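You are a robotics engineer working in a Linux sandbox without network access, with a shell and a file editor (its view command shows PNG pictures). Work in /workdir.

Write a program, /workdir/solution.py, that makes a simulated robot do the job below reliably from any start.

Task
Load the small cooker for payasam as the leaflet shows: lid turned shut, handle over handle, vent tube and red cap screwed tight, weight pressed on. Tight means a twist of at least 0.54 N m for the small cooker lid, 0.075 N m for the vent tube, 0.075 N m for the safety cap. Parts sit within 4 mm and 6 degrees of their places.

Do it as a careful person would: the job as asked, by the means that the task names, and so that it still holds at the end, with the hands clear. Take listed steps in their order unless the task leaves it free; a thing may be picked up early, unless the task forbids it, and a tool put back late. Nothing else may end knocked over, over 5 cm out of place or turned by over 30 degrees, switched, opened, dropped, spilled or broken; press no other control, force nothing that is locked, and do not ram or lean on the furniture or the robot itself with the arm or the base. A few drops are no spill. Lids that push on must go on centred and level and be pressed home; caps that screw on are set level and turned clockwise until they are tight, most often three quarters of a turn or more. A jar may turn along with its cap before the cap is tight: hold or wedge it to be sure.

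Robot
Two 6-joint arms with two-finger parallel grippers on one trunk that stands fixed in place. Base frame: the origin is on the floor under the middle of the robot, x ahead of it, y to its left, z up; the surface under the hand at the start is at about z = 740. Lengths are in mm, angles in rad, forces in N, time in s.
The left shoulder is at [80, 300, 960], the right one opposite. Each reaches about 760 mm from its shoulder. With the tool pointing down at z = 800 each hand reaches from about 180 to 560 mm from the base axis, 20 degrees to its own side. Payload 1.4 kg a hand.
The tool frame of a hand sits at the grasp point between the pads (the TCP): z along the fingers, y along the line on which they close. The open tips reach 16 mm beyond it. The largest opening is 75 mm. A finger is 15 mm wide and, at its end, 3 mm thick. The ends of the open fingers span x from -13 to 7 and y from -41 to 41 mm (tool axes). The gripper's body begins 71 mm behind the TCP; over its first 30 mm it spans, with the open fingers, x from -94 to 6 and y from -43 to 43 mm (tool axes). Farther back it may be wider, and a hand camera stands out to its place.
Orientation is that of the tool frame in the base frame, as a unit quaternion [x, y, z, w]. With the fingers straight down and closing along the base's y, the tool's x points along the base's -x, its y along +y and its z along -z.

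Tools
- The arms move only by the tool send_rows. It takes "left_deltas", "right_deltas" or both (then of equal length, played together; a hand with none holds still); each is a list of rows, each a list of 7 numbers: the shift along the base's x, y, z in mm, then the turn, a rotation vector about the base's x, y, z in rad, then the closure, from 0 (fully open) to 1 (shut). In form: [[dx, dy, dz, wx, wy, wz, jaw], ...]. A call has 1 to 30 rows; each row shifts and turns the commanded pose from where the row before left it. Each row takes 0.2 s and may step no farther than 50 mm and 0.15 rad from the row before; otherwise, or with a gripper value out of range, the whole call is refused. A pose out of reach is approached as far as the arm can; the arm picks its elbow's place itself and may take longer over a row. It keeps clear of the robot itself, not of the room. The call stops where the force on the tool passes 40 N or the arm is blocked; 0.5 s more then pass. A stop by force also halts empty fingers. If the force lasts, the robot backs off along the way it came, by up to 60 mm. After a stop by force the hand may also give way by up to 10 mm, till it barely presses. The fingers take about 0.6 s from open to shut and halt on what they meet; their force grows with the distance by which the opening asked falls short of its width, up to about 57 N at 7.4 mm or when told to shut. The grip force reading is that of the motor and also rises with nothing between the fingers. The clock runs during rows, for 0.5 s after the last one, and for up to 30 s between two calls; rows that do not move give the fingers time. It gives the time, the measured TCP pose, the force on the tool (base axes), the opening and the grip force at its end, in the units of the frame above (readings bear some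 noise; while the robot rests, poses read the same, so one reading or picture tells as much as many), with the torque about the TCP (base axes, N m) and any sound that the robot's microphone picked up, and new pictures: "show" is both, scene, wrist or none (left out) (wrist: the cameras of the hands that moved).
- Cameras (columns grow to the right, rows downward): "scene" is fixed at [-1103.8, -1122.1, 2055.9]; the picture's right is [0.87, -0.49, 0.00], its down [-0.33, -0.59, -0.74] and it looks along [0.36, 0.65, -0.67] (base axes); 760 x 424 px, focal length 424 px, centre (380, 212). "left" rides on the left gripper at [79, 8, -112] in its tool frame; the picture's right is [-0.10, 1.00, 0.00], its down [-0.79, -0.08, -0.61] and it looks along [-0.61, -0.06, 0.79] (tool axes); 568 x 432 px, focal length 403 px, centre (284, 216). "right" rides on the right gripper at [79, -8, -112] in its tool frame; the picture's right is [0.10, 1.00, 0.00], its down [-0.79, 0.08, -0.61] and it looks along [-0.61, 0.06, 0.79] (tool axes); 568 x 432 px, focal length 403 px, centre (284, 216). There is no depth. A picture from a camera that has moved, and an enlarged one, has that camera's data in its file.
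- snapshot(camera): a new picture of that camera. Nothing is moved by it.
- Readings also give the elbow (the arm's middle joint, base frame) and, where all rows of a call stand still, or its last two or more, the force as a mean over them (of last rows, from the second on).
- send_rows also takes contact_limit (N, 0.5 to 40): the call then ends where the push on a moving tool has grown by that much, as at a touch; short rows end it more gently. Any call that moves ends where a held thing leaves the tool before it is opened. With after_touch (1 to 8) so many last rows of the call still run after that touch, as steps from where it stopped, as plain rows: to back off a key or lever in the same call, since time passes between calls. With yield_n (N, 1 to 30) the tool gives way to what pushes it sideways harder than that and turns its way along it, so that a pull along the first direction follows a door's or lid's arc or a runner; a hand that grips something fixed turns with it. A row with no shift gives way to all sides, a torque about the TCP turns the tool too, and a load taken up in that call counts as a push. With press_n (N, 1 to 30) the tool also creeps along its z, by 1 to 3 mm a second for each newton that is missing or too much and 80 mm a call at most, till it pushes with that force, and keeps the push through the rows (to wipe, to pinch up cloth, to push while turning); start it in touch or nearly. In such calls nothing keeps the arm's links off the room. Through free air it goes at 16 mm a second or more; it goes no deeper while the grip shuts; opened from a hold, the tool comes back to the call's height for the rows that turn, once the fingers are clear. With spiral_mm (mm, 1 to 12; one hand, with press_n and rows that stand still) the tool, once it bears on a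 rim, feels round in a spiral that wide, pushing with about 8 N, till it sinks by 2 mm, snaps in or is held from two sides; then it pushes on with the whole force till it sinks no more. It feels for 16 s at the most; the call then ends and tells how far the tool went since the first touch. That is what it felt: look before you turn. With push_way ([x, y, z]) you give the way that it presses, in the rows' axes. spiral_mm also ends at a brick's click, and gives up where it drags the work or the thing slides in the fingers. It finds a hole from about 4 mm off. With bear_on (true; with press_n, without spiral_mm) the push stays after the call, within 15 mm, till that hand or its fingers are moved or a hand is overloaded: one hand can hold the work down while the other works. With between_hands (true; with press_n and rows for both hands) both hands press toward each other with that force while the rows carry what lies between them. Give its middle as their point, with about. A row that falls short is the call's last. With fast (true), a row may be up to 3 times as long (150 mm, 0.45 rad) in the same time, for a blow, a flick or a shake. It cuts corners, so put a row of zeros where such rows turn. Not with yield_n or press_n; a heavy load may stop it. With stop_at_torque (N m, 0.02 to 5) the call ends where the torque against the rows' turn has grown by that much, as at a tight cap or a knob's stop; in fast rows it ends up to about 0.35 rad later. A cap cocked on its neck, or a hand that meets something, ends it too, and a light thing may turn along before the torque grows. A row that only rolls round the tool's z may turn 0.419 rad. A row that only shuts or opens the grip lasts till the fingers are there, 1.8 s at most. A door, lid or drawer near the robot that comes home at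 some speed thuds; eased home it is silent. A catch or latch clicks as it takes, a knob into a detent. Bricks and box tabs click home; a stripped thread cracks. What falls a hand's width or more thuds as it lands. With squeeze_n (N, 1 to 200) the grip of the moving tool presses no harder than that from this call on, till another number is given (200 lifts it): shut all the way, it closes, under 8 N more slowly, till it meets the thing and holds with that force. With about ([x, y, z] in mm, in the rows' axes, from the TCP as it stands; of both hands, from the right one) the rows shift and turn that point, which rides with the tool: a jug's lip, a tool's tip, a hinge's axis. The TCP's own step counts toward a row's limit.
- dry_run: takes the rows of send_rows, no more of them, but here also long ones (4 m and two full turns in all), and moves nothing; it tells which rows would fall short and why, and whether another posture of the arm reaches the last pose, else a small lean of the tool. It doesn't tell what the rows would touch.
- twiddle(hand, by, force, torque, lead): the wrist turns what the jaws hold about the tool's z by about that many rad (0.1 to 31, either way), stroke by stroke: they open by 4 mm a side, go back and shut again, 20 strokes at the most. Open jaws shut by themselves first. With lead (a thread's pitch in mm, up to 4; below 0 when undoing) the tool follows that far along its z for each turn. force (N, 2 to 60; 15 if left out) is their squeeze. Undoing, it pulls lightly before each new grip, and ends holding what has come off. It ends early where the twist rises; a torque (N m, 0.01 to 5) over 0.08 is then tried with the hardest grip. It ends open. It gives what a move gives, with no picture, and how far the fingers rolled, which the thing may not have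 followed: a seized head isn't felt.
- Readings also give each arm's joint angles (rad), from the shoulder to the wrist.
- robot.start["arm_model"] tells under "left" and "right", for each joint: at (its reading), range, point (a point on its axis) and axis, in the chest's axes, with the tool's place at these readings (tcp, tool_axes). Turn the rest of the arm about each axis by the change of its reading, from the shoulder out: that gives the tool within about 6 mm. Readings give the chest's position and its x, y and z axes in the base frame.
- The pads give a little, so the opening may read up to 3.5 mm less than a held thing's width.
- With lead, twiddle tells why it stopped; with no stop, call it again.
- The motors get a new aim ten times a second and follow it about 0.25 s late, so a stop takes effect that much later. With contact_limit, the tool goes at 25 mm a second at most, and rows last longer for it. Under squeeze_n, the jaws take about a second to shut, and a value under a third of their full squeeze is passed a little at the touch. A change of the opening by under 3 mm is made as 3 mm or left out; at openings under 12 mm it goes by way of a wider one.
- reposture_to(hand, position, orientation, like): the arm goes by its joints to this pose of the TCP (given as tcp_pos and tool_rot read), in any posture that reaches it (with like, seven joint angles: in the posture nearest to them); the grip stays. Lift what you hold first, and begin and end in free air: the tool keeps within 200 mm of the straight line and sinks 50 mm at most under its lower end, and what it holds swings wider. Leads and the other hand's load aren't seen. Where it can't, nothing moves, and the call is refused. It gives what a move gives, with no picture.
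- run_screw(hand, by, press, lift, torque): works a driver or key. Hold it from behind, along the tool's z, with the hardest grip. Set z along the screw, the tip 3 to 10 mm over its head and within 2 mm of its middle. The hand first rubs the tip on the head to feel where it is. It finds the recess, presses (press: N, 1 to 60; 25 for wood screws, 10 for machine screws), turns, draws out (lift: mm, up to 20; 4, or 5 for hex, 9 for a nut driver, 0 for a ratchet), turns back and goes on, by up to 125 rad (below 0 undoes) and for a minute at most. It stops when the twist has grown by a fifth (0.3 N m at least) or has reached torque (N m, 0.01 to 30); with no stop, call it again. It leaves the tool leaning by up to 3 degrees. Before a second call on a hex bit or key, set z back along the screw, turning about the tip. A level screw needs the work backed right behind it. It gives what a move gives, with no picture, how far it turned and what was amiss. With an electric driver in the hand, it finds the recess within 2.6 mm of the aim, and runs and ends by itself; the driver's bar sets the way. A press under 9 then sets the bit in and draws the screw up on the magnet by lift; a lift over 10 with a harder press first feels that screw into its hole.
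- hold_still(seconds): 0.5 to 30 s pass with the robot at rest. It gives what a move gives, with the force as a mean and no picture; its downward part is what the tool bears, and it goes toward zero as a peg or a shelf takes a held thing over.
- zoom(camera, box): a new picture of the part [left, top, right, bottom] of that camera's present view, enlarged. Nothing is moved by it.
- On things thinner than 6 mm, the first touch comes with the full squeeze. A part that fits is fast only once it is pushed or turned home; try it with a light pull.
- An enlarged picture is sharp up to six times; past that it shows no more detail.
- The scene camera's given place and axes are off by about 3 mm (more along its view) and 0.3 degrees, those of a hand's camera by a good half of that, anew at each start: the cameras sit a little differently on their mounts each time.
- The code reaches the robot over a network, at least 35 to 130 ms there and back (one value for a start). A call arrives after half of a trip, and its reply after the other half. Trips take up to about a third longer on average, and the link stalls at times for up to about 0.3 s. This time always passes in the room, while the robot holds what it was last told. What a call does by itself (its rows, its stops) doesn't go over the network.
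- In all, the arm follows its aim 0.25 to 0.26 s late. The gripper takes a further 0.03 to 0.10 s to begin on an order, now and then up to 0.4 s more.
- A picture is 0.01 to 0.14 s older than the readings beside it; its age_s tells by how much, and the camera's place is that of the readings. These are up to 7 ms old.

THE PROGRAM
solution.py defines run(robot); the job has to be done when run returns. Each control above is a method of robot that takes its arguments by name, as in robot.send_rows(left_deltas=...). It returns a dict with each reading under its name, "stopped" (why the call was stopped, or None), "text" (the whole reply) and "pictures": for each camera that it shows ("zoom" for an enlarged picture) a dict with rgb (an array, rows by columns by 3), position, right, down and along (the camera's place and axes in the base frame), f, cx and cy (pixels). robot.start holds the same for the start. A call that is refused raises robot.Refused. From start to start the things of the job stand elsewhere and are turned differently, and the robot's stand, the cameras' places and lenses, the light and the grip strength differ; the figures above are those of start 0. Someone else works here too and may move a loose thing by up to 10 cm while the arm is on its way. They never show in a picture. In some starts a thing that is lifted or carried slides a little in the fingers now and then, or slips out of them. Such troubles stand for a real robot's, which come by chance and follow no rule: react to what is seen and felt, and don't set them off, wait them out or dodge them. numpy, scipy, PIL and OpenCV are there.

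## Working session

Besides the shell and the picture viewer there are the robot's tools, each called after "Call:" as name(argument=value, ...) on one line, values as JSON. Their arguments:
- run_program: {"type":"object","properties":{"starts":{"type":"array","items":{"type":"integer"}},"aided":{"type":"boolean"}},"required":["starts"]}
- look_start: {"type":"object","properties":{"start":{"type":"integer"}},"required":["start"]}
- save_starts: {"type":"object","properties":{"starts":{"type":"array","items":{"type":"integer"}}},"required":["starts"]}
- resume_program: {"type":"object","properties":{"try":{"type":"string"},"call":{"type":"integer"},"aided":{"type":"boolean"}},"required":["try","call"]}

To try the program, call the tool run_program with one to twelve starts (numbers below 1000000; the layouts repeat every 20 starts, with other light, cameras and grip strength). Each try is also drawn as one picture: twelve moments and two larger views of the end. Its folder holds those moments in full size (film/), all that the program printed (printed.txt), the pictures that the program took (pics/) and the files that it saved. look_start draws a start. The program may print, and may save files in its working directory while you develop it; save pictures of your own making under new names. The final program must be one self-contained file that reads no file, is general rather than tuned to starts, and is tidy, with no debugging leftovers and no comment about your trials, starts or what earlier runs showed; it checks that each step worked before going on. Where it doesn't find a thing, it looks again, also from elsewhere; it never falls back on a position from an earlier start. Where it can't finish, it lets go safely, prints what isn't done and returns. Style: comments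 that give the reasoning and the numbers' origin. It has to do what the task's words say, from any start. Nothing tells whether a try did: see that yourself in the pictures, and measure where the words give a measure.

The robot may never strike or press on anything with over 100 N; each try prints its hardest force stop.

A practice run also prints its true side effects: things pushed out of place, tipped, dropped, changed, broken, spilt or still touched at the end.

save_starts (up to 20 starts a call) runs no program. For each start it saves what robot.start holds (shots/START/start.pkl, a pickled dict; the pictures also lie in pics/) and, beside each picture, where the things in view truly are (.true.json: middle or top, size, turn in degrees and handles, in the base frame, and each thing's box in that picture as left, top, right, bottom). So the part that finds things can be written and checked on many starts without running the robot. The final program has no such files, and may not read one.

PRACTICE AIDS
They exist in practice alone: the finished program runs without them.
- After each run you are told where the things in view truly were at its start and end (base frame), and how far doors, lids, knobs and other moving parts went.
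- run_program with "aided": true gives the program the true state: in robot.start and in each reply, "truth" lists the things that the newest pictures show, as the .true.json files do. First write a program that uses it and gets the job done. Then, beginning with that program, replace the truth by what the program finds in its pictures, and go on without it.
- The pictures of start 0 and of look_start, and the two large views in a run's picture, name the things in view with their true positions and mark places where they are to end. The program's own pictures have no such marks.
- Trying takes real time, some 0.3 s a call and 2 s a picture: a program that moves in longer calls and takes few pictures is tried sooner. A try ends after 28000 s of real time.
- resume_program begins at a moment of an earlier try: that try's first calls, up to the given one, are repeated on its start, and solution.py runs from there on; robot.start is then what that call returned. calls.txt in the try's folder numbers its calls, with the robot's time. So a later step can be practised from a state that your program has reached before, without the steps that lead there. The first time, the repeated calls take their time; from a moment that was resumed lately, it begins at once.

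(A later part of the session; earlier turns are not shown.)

```bash
cd /workdir && cat src/30_vision.py src/45_space.py src/50_parts.py
```

```text
# ---------------------------------------------------------------- pictures

# A finger's outline as the hand camera sees it, in the tool frame with y counted from the pad:
# up the front edge on the outside, and up the back edge on the inside.
FINGER_FRONT = np.array([[7, 3.1, 10], [7, 4.2, 3.7], [7, 6, -4.9], [7, 8.4, -16], [7, 13, -25], [7, 16, -34],
                         [7, 19, -40], [7, 21.5, -48], [7, 23, -53], [7, 23, -71]], float)
FINGER_BACK = np.array([[3, 0, 16.4], [-7, 0, 14], [-12.7, 0, 8.6], [-19, 0, 0], [-25, 0, -13], [-33, 0, -26],
                        [-45, 0, -42], [-60, 0, -60]], float)
RACK_ROW = 332  # the gripper's body fills the picture below this row


def sample(image, uv):
    """Bilinear lookup at points (..., 2); zero outside the image."""
    flat = np.asarray(uv, np.float32).reshape(-1, 2)
    padded = np.zeros((-(-len(flat) // 1024) * 1024, 2), np.float32)
    padded[:len(flat)] = flat
    out = cv2.remap(image, padded.reshape(-1, 1024, 2), None, cv2.INTER_LINEAR)
    return out.reshape((-1,) + image.shape[2:])[:len(flat)].reshape(np.shape(uv)[:-1] + image.shape[2:])


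def blurred(image, sigma):
    return cv2.GaussianBlur(image, (0, 0), sigma)


class View:
    """A hand camera's picture with the joint angles at which it was taken."""

    def __init__(self, hand, picture):
        self.hand, self.joints, self.opening = hand, hand.joints, hand.width
        self.rgb = picture["rgb"].astype(np.float32)
        self.f, self.centre = picture["f"], np.array([picture["cx"], picture["cy"]]) - 0.5
        self.whole = hand.whole
        # The square root evens out edges in light and shade.
        root = np.sqrt(blurred(self.rgb, 0.7) + 4)
        self.slope = np.concatenate([cv2.Scharr(root, -1, 1, 0), cv2.Scharr(root, -1, 0, 1)], 2) / 32
        self._edge_maps = {}
        self.update()

    def update(self):
        """Takes over the hand's newest calibration."""
        self.tool = self.hand.tool_at(self.joints)
        self.camera = self.tool @ self.hand.mount
        self.eye = self.camera[:3, 3]
        self.free = self._not_gripper()

    def _not_gripper(self):
        free = np.ones(self.rgb.shape[:2], np.uint8)
        scale = self.f / self.whole["f"]
        free[max(0, int(self.centre[1] + (RACK_ROW - self.whole["cy"]) * scale)):] = 0
        for s in (1, -1):
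            outline = np.vstack([FINGER_FRONT[::-1], FINGER_BACK, [[7, 0, -71]]]) + [0, self.opening / 2, 0]
            polygon = np.round(self.project(apply(self.tool, outline * [1, s, 1]))).astype(np.int32)
            cv2.fillPoly(free, [polygon], 0)
            cv2.polylines(free, [polygon], True, 0, int(10 * scale))
        free[[0, 1, -2, -1]], free[:, [0, 1, -2, -1]] = 0, 0
        return free.astype(np.float32)

    def project(self, points):
        local = (points - self.eye) @ self.camera[:3, :3]
        return self.f * local[..., :2] / np.maximum(local[..., 2:], 1.0) + self.centre

    def local_rays(self, uv):
        return np.concatenate([(uv - self.centre) / self.f, np.ones(np.shape(uv)[:-1] + (1,))], -1)

    def on_plane(self, uv, z):
        d = self.local_rays(np.asarray(uv, float)) @ self.camera[:3, :3].T
        return self.eye + d * (z - self.eye[2]) / np.minimum(d[..., 2:], -0.02)

    def pixels_per_mm(self, point):
        return self.f / max((point - self.eye) @ self.camera[:3, 2], 1.0)

    def sees(self, points):
        return sample(self.free, self.project(points)) > 0.99

    def greenness(self, sigma=0.8):
        """(G - R) / (G + R): about 0.2 on the trays, -0.16 on the wood and 0 on steel and rubber."""
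        c = blurred(self.rgb, sigma)
        return (c[..., 1] - c[..., 0]) / (c[..., 1] + c[..., 0] + 8)

    def edge_map(self, sigma):
        """Edge strength (0 to 1) times the cosine and sine of twice the edge's angle, blurred."""
        sigma = 2.0 ** round(np.log2(max(sigma, 0.5)))
        if not self._edge_maps:
            gx, gy = self.slope[..., :3], self.slope[..., 3:]
            xx, yy, xy = (gx * gx).sum(2), (gy * gy).sum(2), (gx * gy).sum(2)
            self._edge_maps[0.5] = np.dstack([xx - yy, 2 * xy]) * (self.free / (xx + yy + 0.6))[..., None]
        if sigma not in self._edge_maps:
            self._edge_maps[sigma] = blurred(self._edge_maps[0.5], sigma)
        return self._edge_maps[sigma]

    def agreement(self, points, tangents, blur_mm):
        """How well the picture's edges lie along the given ones, point by point."""
        uv = self.project(points)
        t = unit(self.project(points + tangents) - uv)
        found = sample(self.edge_map(blur_mm * self.pixels_per_mm(points.reshape(-1, 3).mean(0))), uv)
        return found[..., 0] * (t[..., 1] ** 2 - t[..., 0] ** 2) - found[..., 1] * 2 * t[..., 0] * t[..., 1]

    def nearest_edges(self, points, tangents, window):
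        """For each point the edge found across it within window pixels: its place, normal and whether there is one."""
        uv = self.project(points)
        t = unit(self.project(points + tangents) - uv)
        normal = np.stack([t[:, 1], -t[:, 0]], 1)
        steps = np.arange(-window - 0.5, window + 0.75, 0.5)
        across = uv[:, None] + normal[:, None] * steps[:, None]
        gx, gy = (sample(np.ascontiguousarray(self.slope[..., k:k + 3]), across) for k in (0, 3))
        g = cv2.GaussianBlur(norm(gx * normal[:, None, :1] + gy * normal[:, None, 1:]), (3, 1), 0)
        peak = (g[:, 1:-1] > g[:, 2:]) & (g[:, 1:-1] >= g[:, :-2]) & (g[:, 1:-1] > 0.3)
        merit = peak * np.sqrt(g[:, 1:-1]) * np.exp(-(steps[1:-1] / window) ** 2)
        k, rows = merit.argmax(1) + 1, np.arange(len(uv))
        a, b, c = g[rows, k - 1], g[rows, k], g[rows, k + 1]
        offset = steps[k] + 0.25 * (a - c) / np.minimum(a - 2 * b + c, -1e-6)
        return uv + normal * offset[:, None], normal, merit.max(1) > 0


# ---------------------------------------------------------------- fitting shapes to edges
# A shape is a function of the eye's place in the thing's own frame. It gives the points and
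# tangents of the edges seen from there, as an array (n, 2, 3).

def ring(radius, z=0.0, spacing=5.0, centre=(0, 0)):
    a = np.linspace(0, 2 * np.pi, max(24, int(2 * np.pi * radius / spacing)), endpoint=False)
    return np.stack([radius * heading(a) + [*centre, z], heading(a + np.pi / 2)], 1)


def segment(a, b, spacing=4.0):
    a, b = np.array(a, float), np.array(b, float)
    n = max(2, int(norm(b - a) / spacing))
    return np.stack([a + (b - a) * ((np.arange(n) + 0.5) / n)[:, None], np.tile(unit(b - a), (n, 1))], 1)


def polyline(points, spacing=4.0):
    return np.concatenate([segment(a, b, spacing) for a, b in zip(points[:-1], points[1:])])


def seen_edges(shape, view, T, hidden):
    edges = shape(apply(inv(T), view.eye))
    points, tangents = apply(T, edges[:, 0]), edges[:, 1] @ T[:3, :3].T
    keep = view.sees(points)
    if hidden is not None:
        keep &= ~hidden(view, points)
    return points[keep], tangents[keep]


class Fit:
    """A fitted pose, with the points of the shape that are in view and which of them lie on edges."""

    def __init__(self, T, points, hits):
        self.T, self.place, self.points, self.hits = T, T[:3, 3], points, hits
        self.count = int(hits.sum())
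        self.support = self.count / (len(hits) + 3)


class Search:
    """Seeks the pose near a guess at which a shape's edges lie on those in the views.

    shifts (mm) and turns (degrees, about the point about) tell how far off the guess may be along
    the base's axes. grain is the size of the finest detail in mm. A pose is given as six numbers x.
    """

    def __init__(self, shape, views, guess, shifts, turns=(0, 0, 0), about=None, hidden=None, grain=0.5):
        self.shape, self.views, self.guess, self.hidden, self.grain = shape, views, guess, hidden, grain
        self.about = guess[:3, 3] if about is None else about
        self.spread = np.maximum(np.concatenate([shifts, np.array(turns) * DEG]), 1e-6)
        self.random = np.random.default_rng(0)

    def placed(self, x):
        return shifted(turned(self.guess, x[3:], self.about), x[:3])

    def edges(self, x):
        seen = [(view, *seen_edges(self.shape, view, self.placed(x), self.hidden)) for view in self.views]
        return [entry for entry in seen if len(entry[1])]

    def ranked(self, x, scatter, count, smear):
        """Random poses round x, best first, and the blur at which they were told apart."""
        trials = x + self.random.standard_normal((count, 6)) @ scatter.T
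        turn = (Rotation.from_rotvec(trials[:, 3:]).as_matrix() @ rot(x[3:]).T).transpose(0, 2, 1)
        score, blur, edges = -0.002 * ((trials / self.spread) ** 2).sum(1), self.grain, self.edges(x)
        total = sum(len(points) for _, points, _ in edges)
        stride = total // 180 + 1
        for view, points, tangents in edges:
            moved = (points[::stride] - self.about - x[:3]) @ turn + self.about + trials[:, None, :3]
            blur = max(self.grain, smear * np.sqrt(((moved - points[::stride]) ** 2).sum(2).mean()))
            score += view.agreement(moved, tangents[::stride] @ turn, blur).sum(1) * stride / total * (blur / self.grain) ** 0.5
        return trials[np.argsort(-score)], blur

    def narrow(self, x, scatter, rounds):
        """A random search that draws closer round its best finds round by round."""
        for _ in range(rounds):
            best, blur = self.ranked(x, scatter, 400, 0.25)
            x = best[:8].mean(0)
            scatter = np.linalg.cholesky(np.cov(best[:25].T) * 1.2 + np.diag((0.02 * self.spread) ** 2))
            if blur <= self.grain:
                break
        return x

    def polish(self, x):
        """Least squares on the nearest edges."""
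        for window in (2.0, 1.5, 1.2, 1.2):
            normal_matrix, gradient = np.diag(self.spread ** -2.0), -x / self.spread ** 2
            tried, misses = np.zeros((0, 3)), np.zeros(0)
            for view, points, tangents in self.edges(x):
                pixel = max(1.0, 0.4 * self.grain * view.pixels_per_mm(points.mean(0)))
                edge, normal, found = view.nearest_edges(points, tangents, window * pixel)
                uv = view.project(points)
                miss = np.where(found, ((edge - uv) * normal).sum(1) / pixel, 9.0)
                moves = [*np.eye(3), *(np.cross(axis, points - self.about - x[:3]) for axis in np.eye(3))]
                J = np.stack([((view.project(points + 1e-3 * m) - uv) * normal).sum(1) for m in moves], 1) * 1e3 / pixel
                # Neighbouring points err together, so each counts as if it were good to a whole pixel.
                weight = found / (1 + (miss / 0.5) ** 2) ** 2
                normal_matrix += J.T @ (J * weight[:, None])
                gradient += J.T @ (miss * weight)
                tried, misses = np.vstack([tried, points]), np.append(misses, miss)
            x = x + np.linalg.solve(normal_matrix, gradient)
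        return Fit(self.placed(x), tried, np.abs(misses) < 0.6)

    def best(self):
        """A rim has edges side by side, and the first find may lie on the wrong one: so try round it, too."""
        first = self.narrow(np.zeros(6), np.diag(self.spread), 9)
        reach = np.minimum(self.spread, np.repeat([5 * self.grain, 2 * DEG], 3))
        trials, starts = self.ranked(first, np.diag(reach), 1500, 0.0)[0][:40], [first]
        for trial in trials:
            if len(starts) < 4 and min(norm((trial - start)[:2]) for start in starts) > 2 * self.grain:
                starts.append(self.narrow(trial, np.diag(0.3 * reach), 2))
        return max(map(self.polish, starts), key=lambda found: found.support)


def fit(*arguments, **options):
    return Search(*arguments, **options).best()


# ---------------------------------------------------------------- the room that things and hands take

class Ring:
    """A solid of revolution about z between two radii and two heights."""

    def __init__(self, inner, outer, bottom, top, x=0.0):
        self.inner, self.outer, self.bottom, self.top = inner or -outer, outer, bottom, top
        self.foot = np.array([x, 0.0, 0.0])

    def beyond(self, p):
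        radius = norm((p - self.foot)[..., :2])
        return np.stack([np.maximum(self.inner - radius, radius - self.outer),
                         np.maximum(self.bottom - p[..., 2], p[..., 2] - self.top)], -1)

    def corners(self):
        return np.concatenate([ring(self.outer, z, 20)[:, 0] + self.foot for z in (self.bottom, self.top)])


class Box:
    def __init__(self, xs, ys, zs):
        self.low, self.high = np.array([xs, ys, zs], float).T

    def beyond(self, p):
        return np.maximum(self.low - p, p - self.high)

    def corners(self):
        return np.stack(grid_of(*(np.linspace(a, b, int((b - a) / 25) + 2) for a, b in zip(self.low, self.high))), 1)


def distance(solids, T, points):
    """Signed distance of points from solids that stand at the pose T."""
    local = apply(inv(T), points)
    return np.min([norm(np.maximum(d, 0)) + np.minimum(d.max(-1), 0) for d in (s.beyond(local) for s in solids)], 0)


def hand_balls(opening):
    """The hand as balls (x, y, z, radius) in the tool frame.

    A finger is a wedge from its tip to the gripper's body; its faces are sampled without a radius.
    The rest follows the task's figures and the other hand's pictures.
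    """
    balls = []
    for z, back, front in [(16.4, -3, 5), (13, -8, 6.5)] + [(z, z - 22, 6.5) for z in range(9, -72, -8)]:
        for x in np.linspace(back, front, int((front - back) / 14) + 2):
            for y in opening / 2 + np.array([0, max(3, 4.7 - 0.3 * z)]):
                balls += [(x, y, z, 0), (x, -y, z, 0)]
    for x, y, z in zip(*grid_of(np.linspace(-91, 3, 7), np.linspace(-40, 40, 6), (-74, -86, -98))):
        if x in (-91, 3) or abs(y) == 40 or z == -74:
            balls.append((x, y, z, 3))
    return np.array(balls + [(-44, 0, -130, 45), (82, 0, -120, 28), (45, 0, -130, 18), (10, 0, -130, 18)])


class Thing:
    """A part with the room it takes. Its frame has the origin in the middle of its underside."""

    def __init__(self, name, solids, T=None):
        self.name, self.solids, self.T = name, solids, T
        self.corners = np.concatenate([solid.corners() for solid in solids])

    @property
    def place(self):
        return self.T[:3, 3]

    @property
    def yaw(self):
        return bearing(self.T[:3, 0])


ROOMY = 30.0  # more clearance than this is not worth telling apart
# The table, and the robot's own platform, trunk and shoulders as dry_run outlines them.
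FIXTURES = [Thing("table", [Box((0, 1200), (-1200, 1200), (640, TABLE))], at()),
            Thing("robot", [Box((-100, 165), (-478, 478), (700, 873)), Box((-100, 80), (-100, 100), (700, 1600))], at()),
            *(Thing("shoulder", [Ring(0, 52, -110, 50)], pose(p=point)) for point in SHOULDER.values())]


def arm_balls(hand, q):
    elbow, pitch, wrist = links(hand.side, q)
    return np.stack([wrist] + [pitch + (elbow - pitch) * share for share in (0, 0.25, 0.5, 0.75, 1)], -2)


def clearance(hand, poses, things, opening=None, load=None):
    """For each tool pose the least distance of arm, hand and load from the things.

    load holds the points of a carried thing in the tool frame.
    """
    balls = hand_balls(hand.width if opening is None else opening)
    if load is not None:
        balls = np.vstack([balls, np.pad(load, ((0, 0), (0, 1)))])
    flat = poses.reshape(-1, 4, 4)
    points = np.concatenate([apply(flat, balls[:, :3]), arm_balls(hand, hand.joints_for(flat))], 1)
    radii = np.concatenate([balls[:, 3], np.full(6, 45.0)])
    least = np.full(len(flat), ROOMY)
    low, high = (points - radii[:, None]).min(1) - ROOMY, (points + radii[:, None]).max(1) + ROOMY
    for thing in things + FIXTURES:
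        corners = apply(thing.T, thing.corners)
        near = ((low < corners.max(0)) & (high > corners.min(0))).all(1)
        if near.any():
            least[near] = np.minimum(least[near], (distance(thing.solids, thing.T, points[near]) - radii).min(1))
    return least.reshape(poses.shape[:-2])


def arm_things(hand):
    """An arm where it is now, as obstacles for the other."""
    places = np.vstack([arm_balls(hand, hand.joints), apply(hand.tool, [[-5, 0, -25], [-44, 0, -90], [70, 0, -120]])])
    return [Thing("arm", [Ring(0, 55, -55, 55)], pose(hand.tool[:3, :3], place)) for place in places]


def hidden_by(things):
    """A test of which points of a shape lie behind the things."""
    def hidden(view, points):
        ray = points[:, None] + unit(view.eye - points)[:, None] * np.arange(4, 150, 2.0)[:, None]
        return np.any([np.zeros(len(points))] + [distance(thing.solids, thing.T, ray).min(1) < 0.5 for thing in things], 0)
    return hidden


def merit(hand, ways, things, need, ample=10.0, **grip):
    """How good each of the ways (a stack of pose sequences) is: 1 for ample room and reach, -inf if it fails."""
    margin = hand.margin(ways).min(-1)
    room = np.full(margin.shape, -np.inf)
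    reached = margin > 0.04
    if reached.any():
        room[reached] = clearance(hand, ways[reached], things, **grip).min(-1)
    good = 0.4 * np.minimum(margin / 0.25, 1) + 0.6 * np.minimum((room - need) / (ample - need), 1)
    return np.where(room >= need, good, -np.inf)


def by_joints(hand, A, B):
    a, b = hand.joints_for(A), hand.joints_for(B)
    n = int(np.abs(b - a).max() / 0.07) + 1
    return hand.tool_at(a + (b - a) * np.arange(1, n + 1)[:, None] / n)


def lifted(hand, T, z):
    """T raised to the height z and drawn in toward the shoulder as far as the reach demands."""
    inward = unit((SHOULDER[hand.side] - T[:3, 3]) * [1, 1, 0])
    options = shifted(raised(T, max(0, z - T[2, 3])), inward * np.arange(0, 300, 15)[:, None])
    reached = hand.margin(options) > 0.06
    return options[reached.argmax()] if reached.any() else T


def route(hand, goal, things, load=None, upright=None):
    """Legs of a free way from the present pose to goal.

    upright is a direction in the tool frame that has to keep pointing up. Long ways lead over the
    cooker's height where they can, since things may have been moved since they were seen.
    """
    start, things = hand.tool, things + arm_things(hand.rig.other(hand))
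    need = min(22.0, clearance(hand, np.array([start, goal]), things, load=load).min() - 1)

    def fits(leg):
        return (hand.margin(leg).min() > 0.01 and clearance(hand, leg, things, load=load).min() >= need
                and (upright is None or angle_between(leg[:, :3, :3] @ upright, UP).max() < 25 * DEG))

    detours = [[]] if norm(gap(start, goal)[0]) < 130 else []
    for z in (915, 960, 1010):
        up, over = lifted(hand, start, z), lifted(hand, goal, z)
        detours += [[up, over], [raised(start, 25), up, over, raised(goal, 25)], [up], [over]]
    detours += [[]] + [[lifted(hand, start, z), pose(DOWN, HOME[hand.side]), lifted(hand, goal, z)] for z in (915, 1010, 0)]
    for stops in detours:
        legs = []
        for A, B in zip([start] + stops, stops + [goal]):
            legs.append(next(filter(fits, (line(A, B, 25.0, 0.08), by_joints(hand, A, B))), None))
            if legs[-1] is None:
                break
        else:
            return legs
    raise Trouble(f"no free way for the {hand.side} hand")


# ---------------------------------------------------------------- the parts
# All sizes were measured in calibrated pictures of the parts. Handles point along a part's own x.

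COOKER_BORE, COOKER_RIM = 75.0, 122.0
LID_EDGE, STUD_TOP, BOSS_TOP, OUTER_STUD = 17.7, 50.0, 41.5, -52.0
ARROW = 30 * DEG  # the lid's arrow lies this far clockwise of its handle


def handle_outline(eye, root, bottom, top, rounding=3.5):
    """The two long outlines of a handle: a waisted bar with rounded corners."""
    x = np.arange(root + 4, 180, 3.0)
    half = np.interp(x, (root, 130, 180), (15.0, 11.0, 13.0))
    sides = []
    for s in (1, -1):
        outward = unit(s * np.array([0, eye[2] - top, s * 12 - eye[1]]))
        height = top - rounding if outward[2] > 0 else bottom + rounding
        points = np.stack([x, s * (half - rounding), np.full(len(x), height)], 1) + rounding * outward
        sides.append(np.stack([points, unit(np.gradient(points, axis=0))], 1))
    return np.concatenate(sides)


def cooker_shape(eye):
    flange = ring(86.5, COOKER_RIM, 4.0)
    from_lug = np.abs(bearing(flange[:, 0]) / DEG % 60 - 30)
    flange[from_lug < 10, 0, :2] *= 89 / 86.5
    return np.concatenate([ring(COOKER_BORE, COOKER_RIM, 4.0), flange[np.abs(from_lug - 10) > 1.5],
                           handle_outline(eye, 78, 85, 100)])


def lid_shape(eye):
    arrow = apply(pose(Rz(-ARROW)), [[92.4, 0, 17.7], [81, 6.9, 20.8], [81, -6.9, 20.8], [92.4, 0, 17.7]])
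    return np.concatenate([ring(93.2, LID_EDGE, 4.0), handle_outline(eye, 94, 3, 17), polyline(arrow, 1.5),
                           *(ring(radius, z, 2.0, (x, 0)) for x in (0, OUTER_STUD)
                             for radius, z in ((10.5, BOSS_TOP), (4, STUD_TOP)))])


def rims(*circles):
    edges = np.concatenate([ring(radius, z, 3.0) for radius, z in circles])
    return lambda eye: edges


def lathe(profile, creases):
    """The shape of a solid turned part: the outline of its profile (radius, z) and the circles at its creases."""
    radii, heights = np.array(profile, float).T
    circles = np.concatenate([ring(radius, z, 1.2) for radius, z in creases])
    z = np.arange(0.4, heights[-1], 0.8)
    r = np.interp(z, heights, radii)
    slope = (np.interp(z + 0.01, heights, radii) - r) / 0.01

    def shape(eye):
        # The outline runs where the surface's normal is square to the line of sight.
        cosine = (r + slope * (eye[2] - z)) / max(norm(eye[:2]), 1e-6)
        on = np.abs(cosine) < 0.98
        edges = [circles]
        for s in (1, -1):
            out = heading(bearing(eye) + s * np.arccos(cosine[on]))
            edges.append(np.stack([out * r[on, None] + UP * z[on, None], unit(out * slope[on, None] + UP)], 1))
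        edges = np.concatenate(edges)
        ray = edges[:, :1] + unit(eye - edges[:, :1]) * np.geomspace(0.6, 40, 24)[:, None]
        inside = norm(ray[..., :2]) < np.interp(ray[..., 2], heights, radii, -1, -1) - 0.15
        return edges[~inside.any(1)]
    return shape


class Part(Thing):
    """A thing of the job. circles are the rims (radius, z) by which a large part is told from above."""

    def __init__(self, name, solids, shape=None, circles=(), face=None):
        super().__init__(name, solids)
        self.shape, self.circles, self.face = shape or rims(*circles), circles, face
        self.height, self.radius = self.corners[:, 2].max(), solids[0].outer
        self.small, self.handled = not circles, self.corners[:, 0].max() > 100

    @property
    def middle(self):
        return apply(self.T, UP * (self.height / 2 if self.small else self.circles[0][1]))


def make_parts():
    def pan(name, face):
        return Part(name, [Ring(52, 54.5, 4, 36), Ring(0, 54, 0, 24)], circles=[(53.9, 36), (51.4, 36)], face=face)

    def stud(x):
        return [Ring(0, 10, 0, BOSS_TOP, x), Ring(0, 4, 0, STUD_TOP, x)]

    return (
        Part("cooker", [Ring(COOKER_BORE, 89, 118, COOKER_RIM), Ring(COOKER_BORE, 78, 0, COOKER_RIM), Ring(0, 78, 0, 4),
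                        Box((78, 190), (-15, 15), (85, 100)), Box((-105, -78), (-25, 25), (85, 102))],
             cooker_shape, [(COOKER_BORE, COOKER_RIM), (87, COOKER_RIM)]),
        Part("grid", [Ring(57, 60, 8, 18), Ring(0, 60, 7, 11), Ring(0, 52, 0, 8)],
             circles=[(60.5, 18), (57.5, 18)], face="holed"),
        pan("dal pan", "yellow"),
        pan("jaggery pan", "brown"),
        Part("pan cover", [Ring(0, 56, 0, 10), Ring(0, 30, 0, 12), Ring(0, 10, 12, 26)],
             rims((56.7, 9), (9.9, 23.6)), [(56.7, 9)], face="plain"),
        Part("gasket", [Ring(70, 85, 5, 10.5), Ring(70, 73, 0, 5)], rims((85.1, 10.5), (70.1, 10.5), (70.3, 0)),
             [(85, 10.5), (70, 10.5)]),
        Part("lid", [Ring(0, 93, 0, 18), Ring(0, 75, 0, 28), Ring(0, 45, 0, 36), *stud(0), *stud(OUTER_STUD),
                     Box((93, 190), (-15, 15), (3, 17))], lid_shape, [(93, LID_EDGE)], "plain"),
        Part("vent tube", [Ring(0, 10, 0, 13), Ring(0, 7, 13, 18), Ring(0, 4, 18, 32)],
             lathe([(10, 0), (10, 13), (7, 14.2), (7, 18), (4, 18.01), (4, 30), (2.7, 32)],
                   [(10, 0), (5, 0), (10, 13), (7, 14.2), (7, 18), (2.7, 32), (1.3, 32)])),
        Part("red cap", [Ring(0, 10, 0, 15)], lathe([(10, 0), (10, 12.5), (9, 15)], [(10, 0), (9, 15)]), face="red"),
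        Part("weight", [Ring(0, 12.5, 0, 21), Ring(0, 11.4, 21, 35)],
             lathe([(12.5, 0), (12.5, 19.3), (12, 20.5), (10.8, 21), (6.3, 21.01), (11.4, 26), (11.4, 32.3), (10.6, 34.1),
                    (8.8, 34.9)], [(12.5, 0), (11.2, 21), (11.4, 26), (9.2, 34.9)])))
```

```bash
cd /workdir && cat src/55_finding.py src/60_table.py
```

```text
# ---------------------------------------------------------------- finding things from above

CELL = 2.0
MAP = np.stack(np.meshgrid(np.arange(120, 900, CELL), np.arange(-860, 640, CELL), 0, indexing="ij"), -1)[:, :, 0]
SPIN = pose(Rz(np.arange(0, 360, 10) * DEG))
# The share of its edges that a fit needs to count as found. Shapes laid on the wrong thing stay under 0.35.
FOUND = 0.4


def borne_out(found, least=FOUND, handle=False):
    """Whether a fit is to be trusted. A pot's circles fit at any turn, so a handle in view has to fit, too."""
    far = found.hits[norm((found.points - found.place)[:, :2]) > 97]
    return found.support > least and found.count >= 25 and (far.mean() > 0.25 if len(far) >= 10 else not handle)


def peaks(score, count, apart):
    """Places on the map of the highest local maxima, with their scores."""
    size = int(apart / CELL) | 1
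    i, j = np.nonzero((score == cv2.dilate(score, np.ones((size, size)))) & (score > 0))
    return [(MAP[i[k], j[k]], score[i[k], j[k]]) for k in np.argsort(-score[i, j])[:count]]


def circle_score(views, radii, z):
    """For each place on the map, how well level circles round it at the height z lie on edges."""
    along, seen = np.zeros(MAP.shape[:2] + (2,), np.float32), np.zeros(MAP.shape[:2], np.float32)
    for view in views:
        uv = view.project(MAP + UP * z)
        free = cv2.erode(sample(view.free, uv), np.ones((3, 3))) * (norm(MAP + UP * z - view.eye) < 650)
        root = np.sqrt(sample(blurred(view.rgb, 1.0), uv) + 4)
        gx, gy = cv2.Scharr(root, -1, 0, 1) / 32, cv2.Scharr(root, -1, 1, 0) / 32
        xx, yy, xy = (gx * gx).sum(2), (gy * gy).sum(2), (gx * gy).sum(2)
        along += np.dstack([xx - yy, 2 * xy]) * (free / (xx + yy + 0.6))[..., None]
        seen += free
    span = np.arange(-100, 101, CELL)
    x, y = np.meshgrid(span, span, indexing="ij")
    band = sum(np.exp(-((np.hypot(x, y) - radius) / 2) ** 2) for radius in radii)
    band, twice = band / band.sum(), 2 * np.arctan2(y, x)
    total = cv2.filter2D(along[..., 0], -1, band * np.cos(twice)) + cv2.filter2D(along[..., 1], -1, band * np.sin(twice))
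    return total / (cv2.filter2D(seen, -1, band) + 0.3)


def face_of(view, centre):
    """What a round thing's face looks like: "yellow", "brown", "holed", "plain" or None."""
    points = centre + np.concatenate([ring(radius, 0, 2.0)[:, 0] for radius in range(20, 47, 3)])
    uv = view.project(points[view.sees(points)])
    if len(uv) < 100:
        return None
    red, green, blue = np.median(sample(view.rgb, uv), 0) + 1
    if blue < 0.65 * red:  # green lies 0.7 of the way from blue to red in dal, 0.35 in jaggery
        return "yellow" if green - blue > 0.53 * (red - blue) else "brown"
    if green > 1.25 * red:
        return None
    # The grid's holes make the brightness vary by 0.3 or more; plain steel stays under 0.15.
    grey, scale = view.rgb.sum(2), view.pixels_per_mm(centre)
    detail = sample(blurred(grey, 1.2 * scale), uv) / (sample(blurred(grey, 4 * scale), uv) + 10)
    return "holed" if np.ptp(np.percentile(detail, (10, 90))) > 0.2 else "plain"


def best_of(edges, poses, views, blur_mm):
    """The one of the poses at which the edges lie best on those in the views, and its score."""
    points, tangents = apply(poses, edges[:, 0]), edges[:, 1] @ poses[:, :3, :3].swapaxes(1, 2)
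    score = sum(view.agreement(points, tangents, blur_mm).mean(1) for view in views)
    return poses[score.argmax()], score.max()


def find_large(part, views, bottom):
    """A rough fit of a round part whose underside is at the height bottom, or None."""
    z = bottom + part.circles[0][1]
    for place, score in peaks(circle_score(views, [radius for radius, _ in part.circles], z), 8, 40):
        T = pose(p=place + UP * bottom)
        if part.handled:
            edges = part.shape(UP * 300)
            T, _ = best_of(edges[norm(edges[:, 0, :2]) > 95], T @ pose(Rz(np.arange(0, 360, 1.5) * DEG)), views, 2.0)
        outline = apply(T, part.shape(UP * 300)[:, 0])
        view = max(views, key=lambda v: v.sees(outline).mean() - norm(v.eye - T[:3, 3]) / 1000)
        if score > 0.08 and (not part.face or face_of(view, place + UP * (z - 6)) == part.face):
            found = fit(part.shape, [view], T, (3, 3, 4), (0.3, 0.3, 1.5))
            if borne_out(found, 0.3, part.handled):
                return found
    return None


def find_small(part, view, near, floor):
    """The fit of a small part that stands or lies within some 20 mm of the place near."""
    shifts = np.stack(grid_of(np.arange(-20, 21, 2.0), np.arange(-20, 21, 2.0), 0), 1)
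    lying = pose(p=near * [1, 1, 0] + UP * (floor + part.radius)) @ SPIN @ pose(Ry(np.pi / 2)) @ at(z=-0.35 * part.height)
    guesses = [best_of(part.shape(apply(inv(T), view.eye))[::2], shifted(T, shifts), [view], 1.0)
               for T in [at(near[0], near[1], floor), *lying]]
    guesses = guesses[:1] + sorted(guesses[1:], key=lambda guess: -guess[1])[:4]
    return max((fit(part.shape, [view], T, (1.5, 1.5, 3), (3, 3, 5), apply(T, UP * part.height / 2), grain=0.25)
                for T, _ in guesses), key=lambda found: found.support)


def resting(part, T, eye, floor):
    """A small part's fitted pose, moved along the line of sight till it rests on the floor; its y axis lies level."""
    middle, axis = apply(T, UP * part.height / 2), T[:3, 2] if T[2, 2] < 0.9 else UP
    R = Rz(bearing(axis)) @ Ry(angle_between(axis, UP))
    height = floor - ((part.corners - UP * part.height / 2) @ R.T)[:, 2].min()
    return pose(R, middle + (middle - eye) * (height - middle[2]) / (middle - eye)[2]) @ at(z=-part.height / 2)


def colour_map(views, z, known):
    """For each place on the map the shares of the views that show it coloured, grey, glinting and red.

    What the known things cover in a view is left out. Places that no view shows have no shares.
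    """
    votes, seen = np.zeros(MAP.shape[:2] + (4,), np.float32), np.zeros(MAP.shape[:2] + (1,), np.float32)
    for view in views:
        free = view.free.copy()
        for thing in known:
            for solid in thing.solids:
                corners = apply(thing.T, solid.corners())
                if ((corners - view.eye) @ view.camera[:3, 2]).min() > 20:
                    hull = cv2.convexHull(np.round(view.project(corners)).astype(np.int32))
                    cv2.fillPoly(free, [hull], 0)
                    cv2.polylines(free, [hull], True, 0, 7)
        # Where a tray borders on wood the colours blend to grey; such thin lines don't count.
        green = view.greenness()
        grey = cv2.morphologyEx((np.abs(green) < 0.08).astype(np.uint8), cv2.MORPH_OPEN, np.ones((3, 3))) > 0
        # Glare on the table is grey, too, but smooth; a small steel part has light next to dark.
        light, size = blurred(view.rgb.sum(2), 0.7), int(8 * view.f / (view.eye[2] - z)) | 1
        glinting = grey & (cv2.erode(light, np.ones((size, size))) < 0.65 * cv2.dilate(light, np.ones((size, size))))
        uv, rays = view.project(MAP + UP * z), MAP + UP * z - view.eye
        weight = (sample(free, uv) * (rays[..., 2] / norm(rays)) ** 4)[..., None]  # steep views count most
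        votes += weight * sample(np.dstack([~grey, grey, glinting, green < -0.4]).astype(np.float32), uv)
        seen += weight
    return np.moveaxis(votes / (seen + 0.01), -1, 0)


def largest(mask):
    """The places on the map that make up the largest patch of a mask."""
    _, labels, stats, _ = cv2.connectedComponentsWithStats(mask.astype(np.uint8))
    return MAP[labels == 1 + stats[1:, cv2.CC_STAT_AREA].argmax()] if len(stats) > 1 else np.zeros((0, 3))


def hull_of(places):
    return cv2.convexHull(places[:, :2].astype(np.float32))[:, 0].astype(float)


def inside(hull, points):
    """How far points lie inside a convex outline that runs counterclockwise."""
    along = unit(np.roll(hull, -1, 0) - hull)
    away = points[..., None, :2] - hull
    return (along[:, 0] * away[..., 1] - along[:, 1] * away[..., 0]).min(-1)


def table_and_leaflet(views, known):
    """The table top's outline, and the leaflet as an obstacle (None where none is seen)."""
    coloured, grey, _, _ = colour_map(views, TABLE, known)
    top = hull_of(largest(cv2.morphologyEx((coloured > 0.6).astype(np.uint8), cv2.MORPH_OPEN, np.ones((5, 5)))))
    paper = largest(cv2.morphologyEx(((grey > 0.6) & (inside(top, MAP) > 10)).astype(np.uint8), cv2.MORPH_OPEN, np.ones((9, 9))))
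    if len(paper) * CELL ** 2 < 5000:
        return top, None
    # Its foot is the longest side that faces the robot; it leans back from there by 36 degrees.
    hull = cv2.approxPolyDP(hull_of(paper).astype(np.float32), 4, True)[:, 0].astype(float)
    sides = np.roll(hull, -1, 0) - hull
    k = sides[:, 1].argmin()
    T = pose(Rz(bearing(sides[k]) + np.pi / 2), [*hull[k], TABLE])
    across = apply(inv(T), paper)[:, 1]
    return top, Thing("leaflet", [Box((0, 60), (across.min(), across.max()), (0, 330))], T @ pose(Ry(36 * DEG)))


def specks(red, views, known, top, leaflet):
    """Places within reach where a small red or else steel part may be, the likeliest first."""
    share = colour_map(views, TRAY_FLOOR + 8, known)[3 if red else 2]
    share *= (inside(top, MAP) > 10) & (np.minimum(*(norm((MAP - point)[..., :2]) for point in SHOULDER.values())) < 760)
    if leaflet:
        share *= distance([Box((-10, 400), (leaflet.solids[0].low[1] - 10, leaflet.solids[0].high[1] + 10), (-9, 9))],
                          pose(Rz(leaflet.yaw), leaflet.place), MAP + UP * TABLE) > 0
    return [place + UP * (TRAY_FLOOR + 8) for place, score in peaks(blurred(share, 3), 8, 40) if score > 0.08]


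# ---------------------------------------------------------------- what is on the table

# Tool places (mm), headings and tilts (degrees) from which a hand sees its half of the table.
# They use every wrist joint over a wide range, which the calibration needs.
OUTLOOKS = {"left": [(300, 300, 1000, 0, 0), (240, 460, 1040, -90, 30), (280, 380, 1000, -45, -15), (400, 160, 1000, -75, -15),
                     (260, 170, 1000, 80, 20), (240, 220, 1000, 30, -15), (480, 340, 1000, 30, -15), (240, 420, 1000, -30, -15)],
            "right": [(300, -330, 1000, 0, 0), (260, -300, 1000, 75, 10), (240, -420, 1000, 30, -15), (360, -540, 1000, -75, -15),
                      (280, -340, 1000, -60, -15), (240, -200, 1000, -90, 30), (240, -220, 1000, -30, -15), (480, -260, 1000, -15, -15)]}
PARKED = {"left": pose(DOWN, (270, 400, 1010)), "right": pose(DOWN, (270, -430, 1010))}
TRAY_SOLIDS = [Box((-150, 150), (-210, 210), (0, 4)),
               *(Box((x - 3, x + 3), (-210, 210), (0, 10.5)) for x in (-147, 147)),
               *(Box((-150, 150), (y - 3, y + 3), (0, 10.5)) for y in (-207, 207))]


class Table:
    """What the robot knows of the things before it, and how it looks at them and moves among them."""

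    def __init__(self, rig):
        self.rig = rig
        self.parts = make_parts()
        self.cooker, self.lid = self.parts[0], self.parts[6]
        self.loaded = []       # the parts that are in or on the cooker
        self.carried = None    # the part that is in a hand
        self.trays, self.furniture, self.top, self.leaflet = [], [], None, None

    def things(self, *without):
        return [thing for thing in (*self.furniture, self.leaflet, *self.parts)
                if thing is not None and thing.T is not None and thing not in without]

    def off_trays(self, places):
        """Signed distance of places from the nearer tray."""
        return np.min([outside_tray(places, tray) for tray in self.trays], 0)

    def floor(self, places):
        return np.where(self.off_trays(places) < 0, TRAY_FLOOR, TABLE)

    def put(self, part, T):
        """Notes a part's pose. The cooker takes along what is loaded, and so does the lid once it is on."""
        group = [self.cooker, *self.loaded]
        if part.T is not None and part in group and part in (self.cooker, self.lid):
            change = T @ inv(part.T)
            for member in group:
                member.T = change @ member.T
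        part.T = T

    # ------------------------------------------------------------ moving

    def go(self, hand, goal, without=(), load=None, upright=None):
        path = []
        for leg in route(hand, goal, self.things(*without), load, upright):
            path += [*leg, leg[-1]]  # a row at rest keeps the lagging arm from cutting the corner
        why = hand.follow(path)
        if why:
            raise Trouble(f"the {hand.side} hand was stopped on its way ({why})")

    def park(self, *hands):
        for hand in hands:
            if norm(gap(hand.tool, PARKED[hand.side])[0]) > 30:
                self.go(hand, PARKED[hand.side])

    def viewpoint(self, hand, target, reach, things):
        """The tool pose that shows target from most nearly above and reach away, and how good it is."""
        azimuth, tilt = grid_of(bearing(target - SHOULDER[hand.side]) + np.arange(-105, 106, 15) * DEG, np.arange(-45, 31, 7.5) * DEG)
        R = Rz(azimuth) @ Ry(tilt) @ DOWN
        sight = hand.mount[:3, :3] @ unit([0, -0.23, 1])  # the middle of what the gripper leaves free
        T = pose(R, target - R @ (hand.mount[:3, 3] + reach * sight))
        good = (merit(hand, T[:, None], things, 15, 30, opening=FULL_OPENING)
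                - 1.2 * angle_between(R @ sight, -UP) - 0.1 * np.abs(hand.joints_for(T)[:, 5]))
        return T[good.argmax()], good.max()

    def look_at(self, target, reach, hands=None):
        """A view of target by the hand that gets the best one."""
        options = [(*self.viewpoint(hand, target, reach + more, self.things()), hand)
                   for more in (0, 50) for hand in hands or self.rig.hands]
        T, good, hand = max(options[:len(options) // 2], key=lambda option: option[1])
        if good == -np.inf:
            T, good, hand = max(options, key=lambda option: option[1])
        if good == -np.inf:
            raise Trouble("no hand can get a look at the place")
        self.park(self.rig.other(hand))
        hand.open_to(FULL_OPENING)
        self.go(hand, T)
        return hand.look()

    # ------------------------------------------------------------ looking

    def overview(self):
        """Views from all outlooks. They lie above everything within reach."""
        self.park(*self.rig.hands)
        views = []
        for hand in self.rig.hands:
            hand.open_to(FULL_OPENING)
            for *place, azimuth, tilt in OUTLOOKS[hand.side]:
                hand.follow(by_joints(hand, hand.tool, pose(Rz(azimuth * DEG) @ Ry(tilt * DEG) @ DOWN, place)))
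                views.append(hand.look())
            hand.follow(by_joints(hand, hand.tool, PARKED[hand.side]))
        return views

    def survey(self):
        """Calibrates both arms and finds what is on the table."""
        views = self.overview()
        trays = []
        for hand in self.rig.hands:
            own = [view for view in views if view.hand is hand]
            hand.mount = camera_mount(hand.side)
            calibrate_mount(hand, own[:4])
            for view in own:
                view.update()
            trays.append(rough_tray(own, hand.side))
        self.trays, miss = calibrate(self.rig, views, trays)
        if miss > 2.0:
            raise Trouble("the trays' outlines don't fit the pictures")
        self.furniture = [Thing("tray", TRAY_SOLIDS, pose(Rz(yaw), (x, y, TABLE))) for x, y, yaw in self.trays]
        for part in self.parts:
            if not part.small:
                self.spot_large(part, views)
        self.top, self.leaflet = table_and_leaflet(views, [part for part in self.parts if part.T is not None])
        self.spot_small(views)
        for part in self.parts:
            if part.T is None:
                self.locate(part)

    def spot_large(self, part, views):
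        """Seeks a large part all over the views. Tells whether it was found."""
        on_cooker = part is self.lid and part in self.loaded
        found = find_large(part, views, part.place[2] if on_cooker else TABLE if part is self.cooker else TRAY_FLOOR)
        if found:
            height = part.place[2] if on_cooker else self.floor(found.place)
            self.put(part, pose(Rz(bearing(found.T[:3, 0])), [*found.place[:2], height]))
        return found is not None

    def spot_small(self, views):
        """Takes a close look at each speck in the views until no small part is missing."""
        for red in (False, True):
            for place in specks(red, views, [part for part in self.parts if part.T is not None], self.top, self.leaflet):
                missing = [part for part in self.parts if part.small and part.T is None and (part.face == "red") == red]
                if missing and all(norm((part.middle - place)[:2]) > 25 for part in self.parts if part.T is not None):
                    self.identify(missing, place)

    def identify(self, candidates, place):
        """Looks closely at a place and notes which of the small parts is there, if any."""
        try:
            hand = self.look_at(place, 190).hand
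        except Trouble:
            return False
        view = hand.zoom(place, 42)
        fits = [find_small(part, view, place, self.floor(place)) for part in candidates]
        part, found = max(zip(candidates, fits), key=lambda pair: pair[1].support)
        if borne_out(found):
            part.T = resting(part, found.T, view.eye, self.floor(found.place))
        return borne_out(found)

    def measure(self, part, view, spread=6.0):
        """Corrects the pose of a part that rests near where it is thought to be. Tells whether it is there."""
        if part is self.cooker and self.lid in self.loaded:
            part = self.lid
        if part.small:
            lying = part.T[2, 2] < 0.9
            view = view.hand.zoom(part.middle, 22 + 1.5 * spread)
            found = fit(part.shape, [view], part.T, (spread, spread, 2), (2 * lying, 2 * lying, 6 * lying), part.middle, grain=0.25)
        else:
            tall = [] if part is self.lid else [self.cooker, *self.loaded[4:], self.carried]
            hidden = hidden_by([thing for thing in tall if thing not in (part, None) and thing.T is not None])
            found = fit(part.shape, [view], part.T, (spread, spread, 3), (0, 0, 3 * part.handled), part.middle, hidden)
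            if part is not self.cooker and part not in self.loaded:
                # What has been dropped may rest askew on a tray's rim.
                askew = fit(part.shape, [view], part.T, (spread, spread, 5), (5, 5, 3 * part.handled), part.middle, hidden)
                if borne_out(askew) and (askew.support > found.support + 0.15 or part.T[2, 2] < np.cos(2 * DEG)):
                    part.T = askew.T
                    return True
        if not borne_out(found):
            return False
        # The part's height is known from what it rests on, so what the fit finds amiss there is the arm's own error.
        error = apply(found.T @ inv(part.T), part.middle)[2] - part.middle[2]
        view.hand.correct_height(error)
        view.update()
        self.put(part, raised(found.T, -error))
        return True

    def look_over(self, part, hands=None):
        """A view that takes in a whole large part, handle and all."""
        return self.look_at(apply(part.T, [35 * part.handled, 0, part.circles[0][1]]), 150 + 1.5 * part.radius, hands)

    def locate(self, part):
        """Finds a part anew: first round the place where it was, then anywhere on the table. Gives a view of a large one."""
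        if part.small:
            last, part.T = None if part.T is None else part.middle, None
            if last is not None and not self.identify([part], last):
                self.spot_small([self.look_at(last, 280)])
            if part.T is None:
                self.spot_small(self.overview())
            if part.T is not None:
                return None
        else:
            for near in (True, True, False, False):
                view = part.T is not None and self.look_over(part)
                if view and self.measure(part, view):
                    return view
                if not (near and view and self.spot_large(part, [view])) and not self.spot_large(part, self.overview()):
                    break
        raise Trouble(f"the {part.name} is nowhere to be seen")
```

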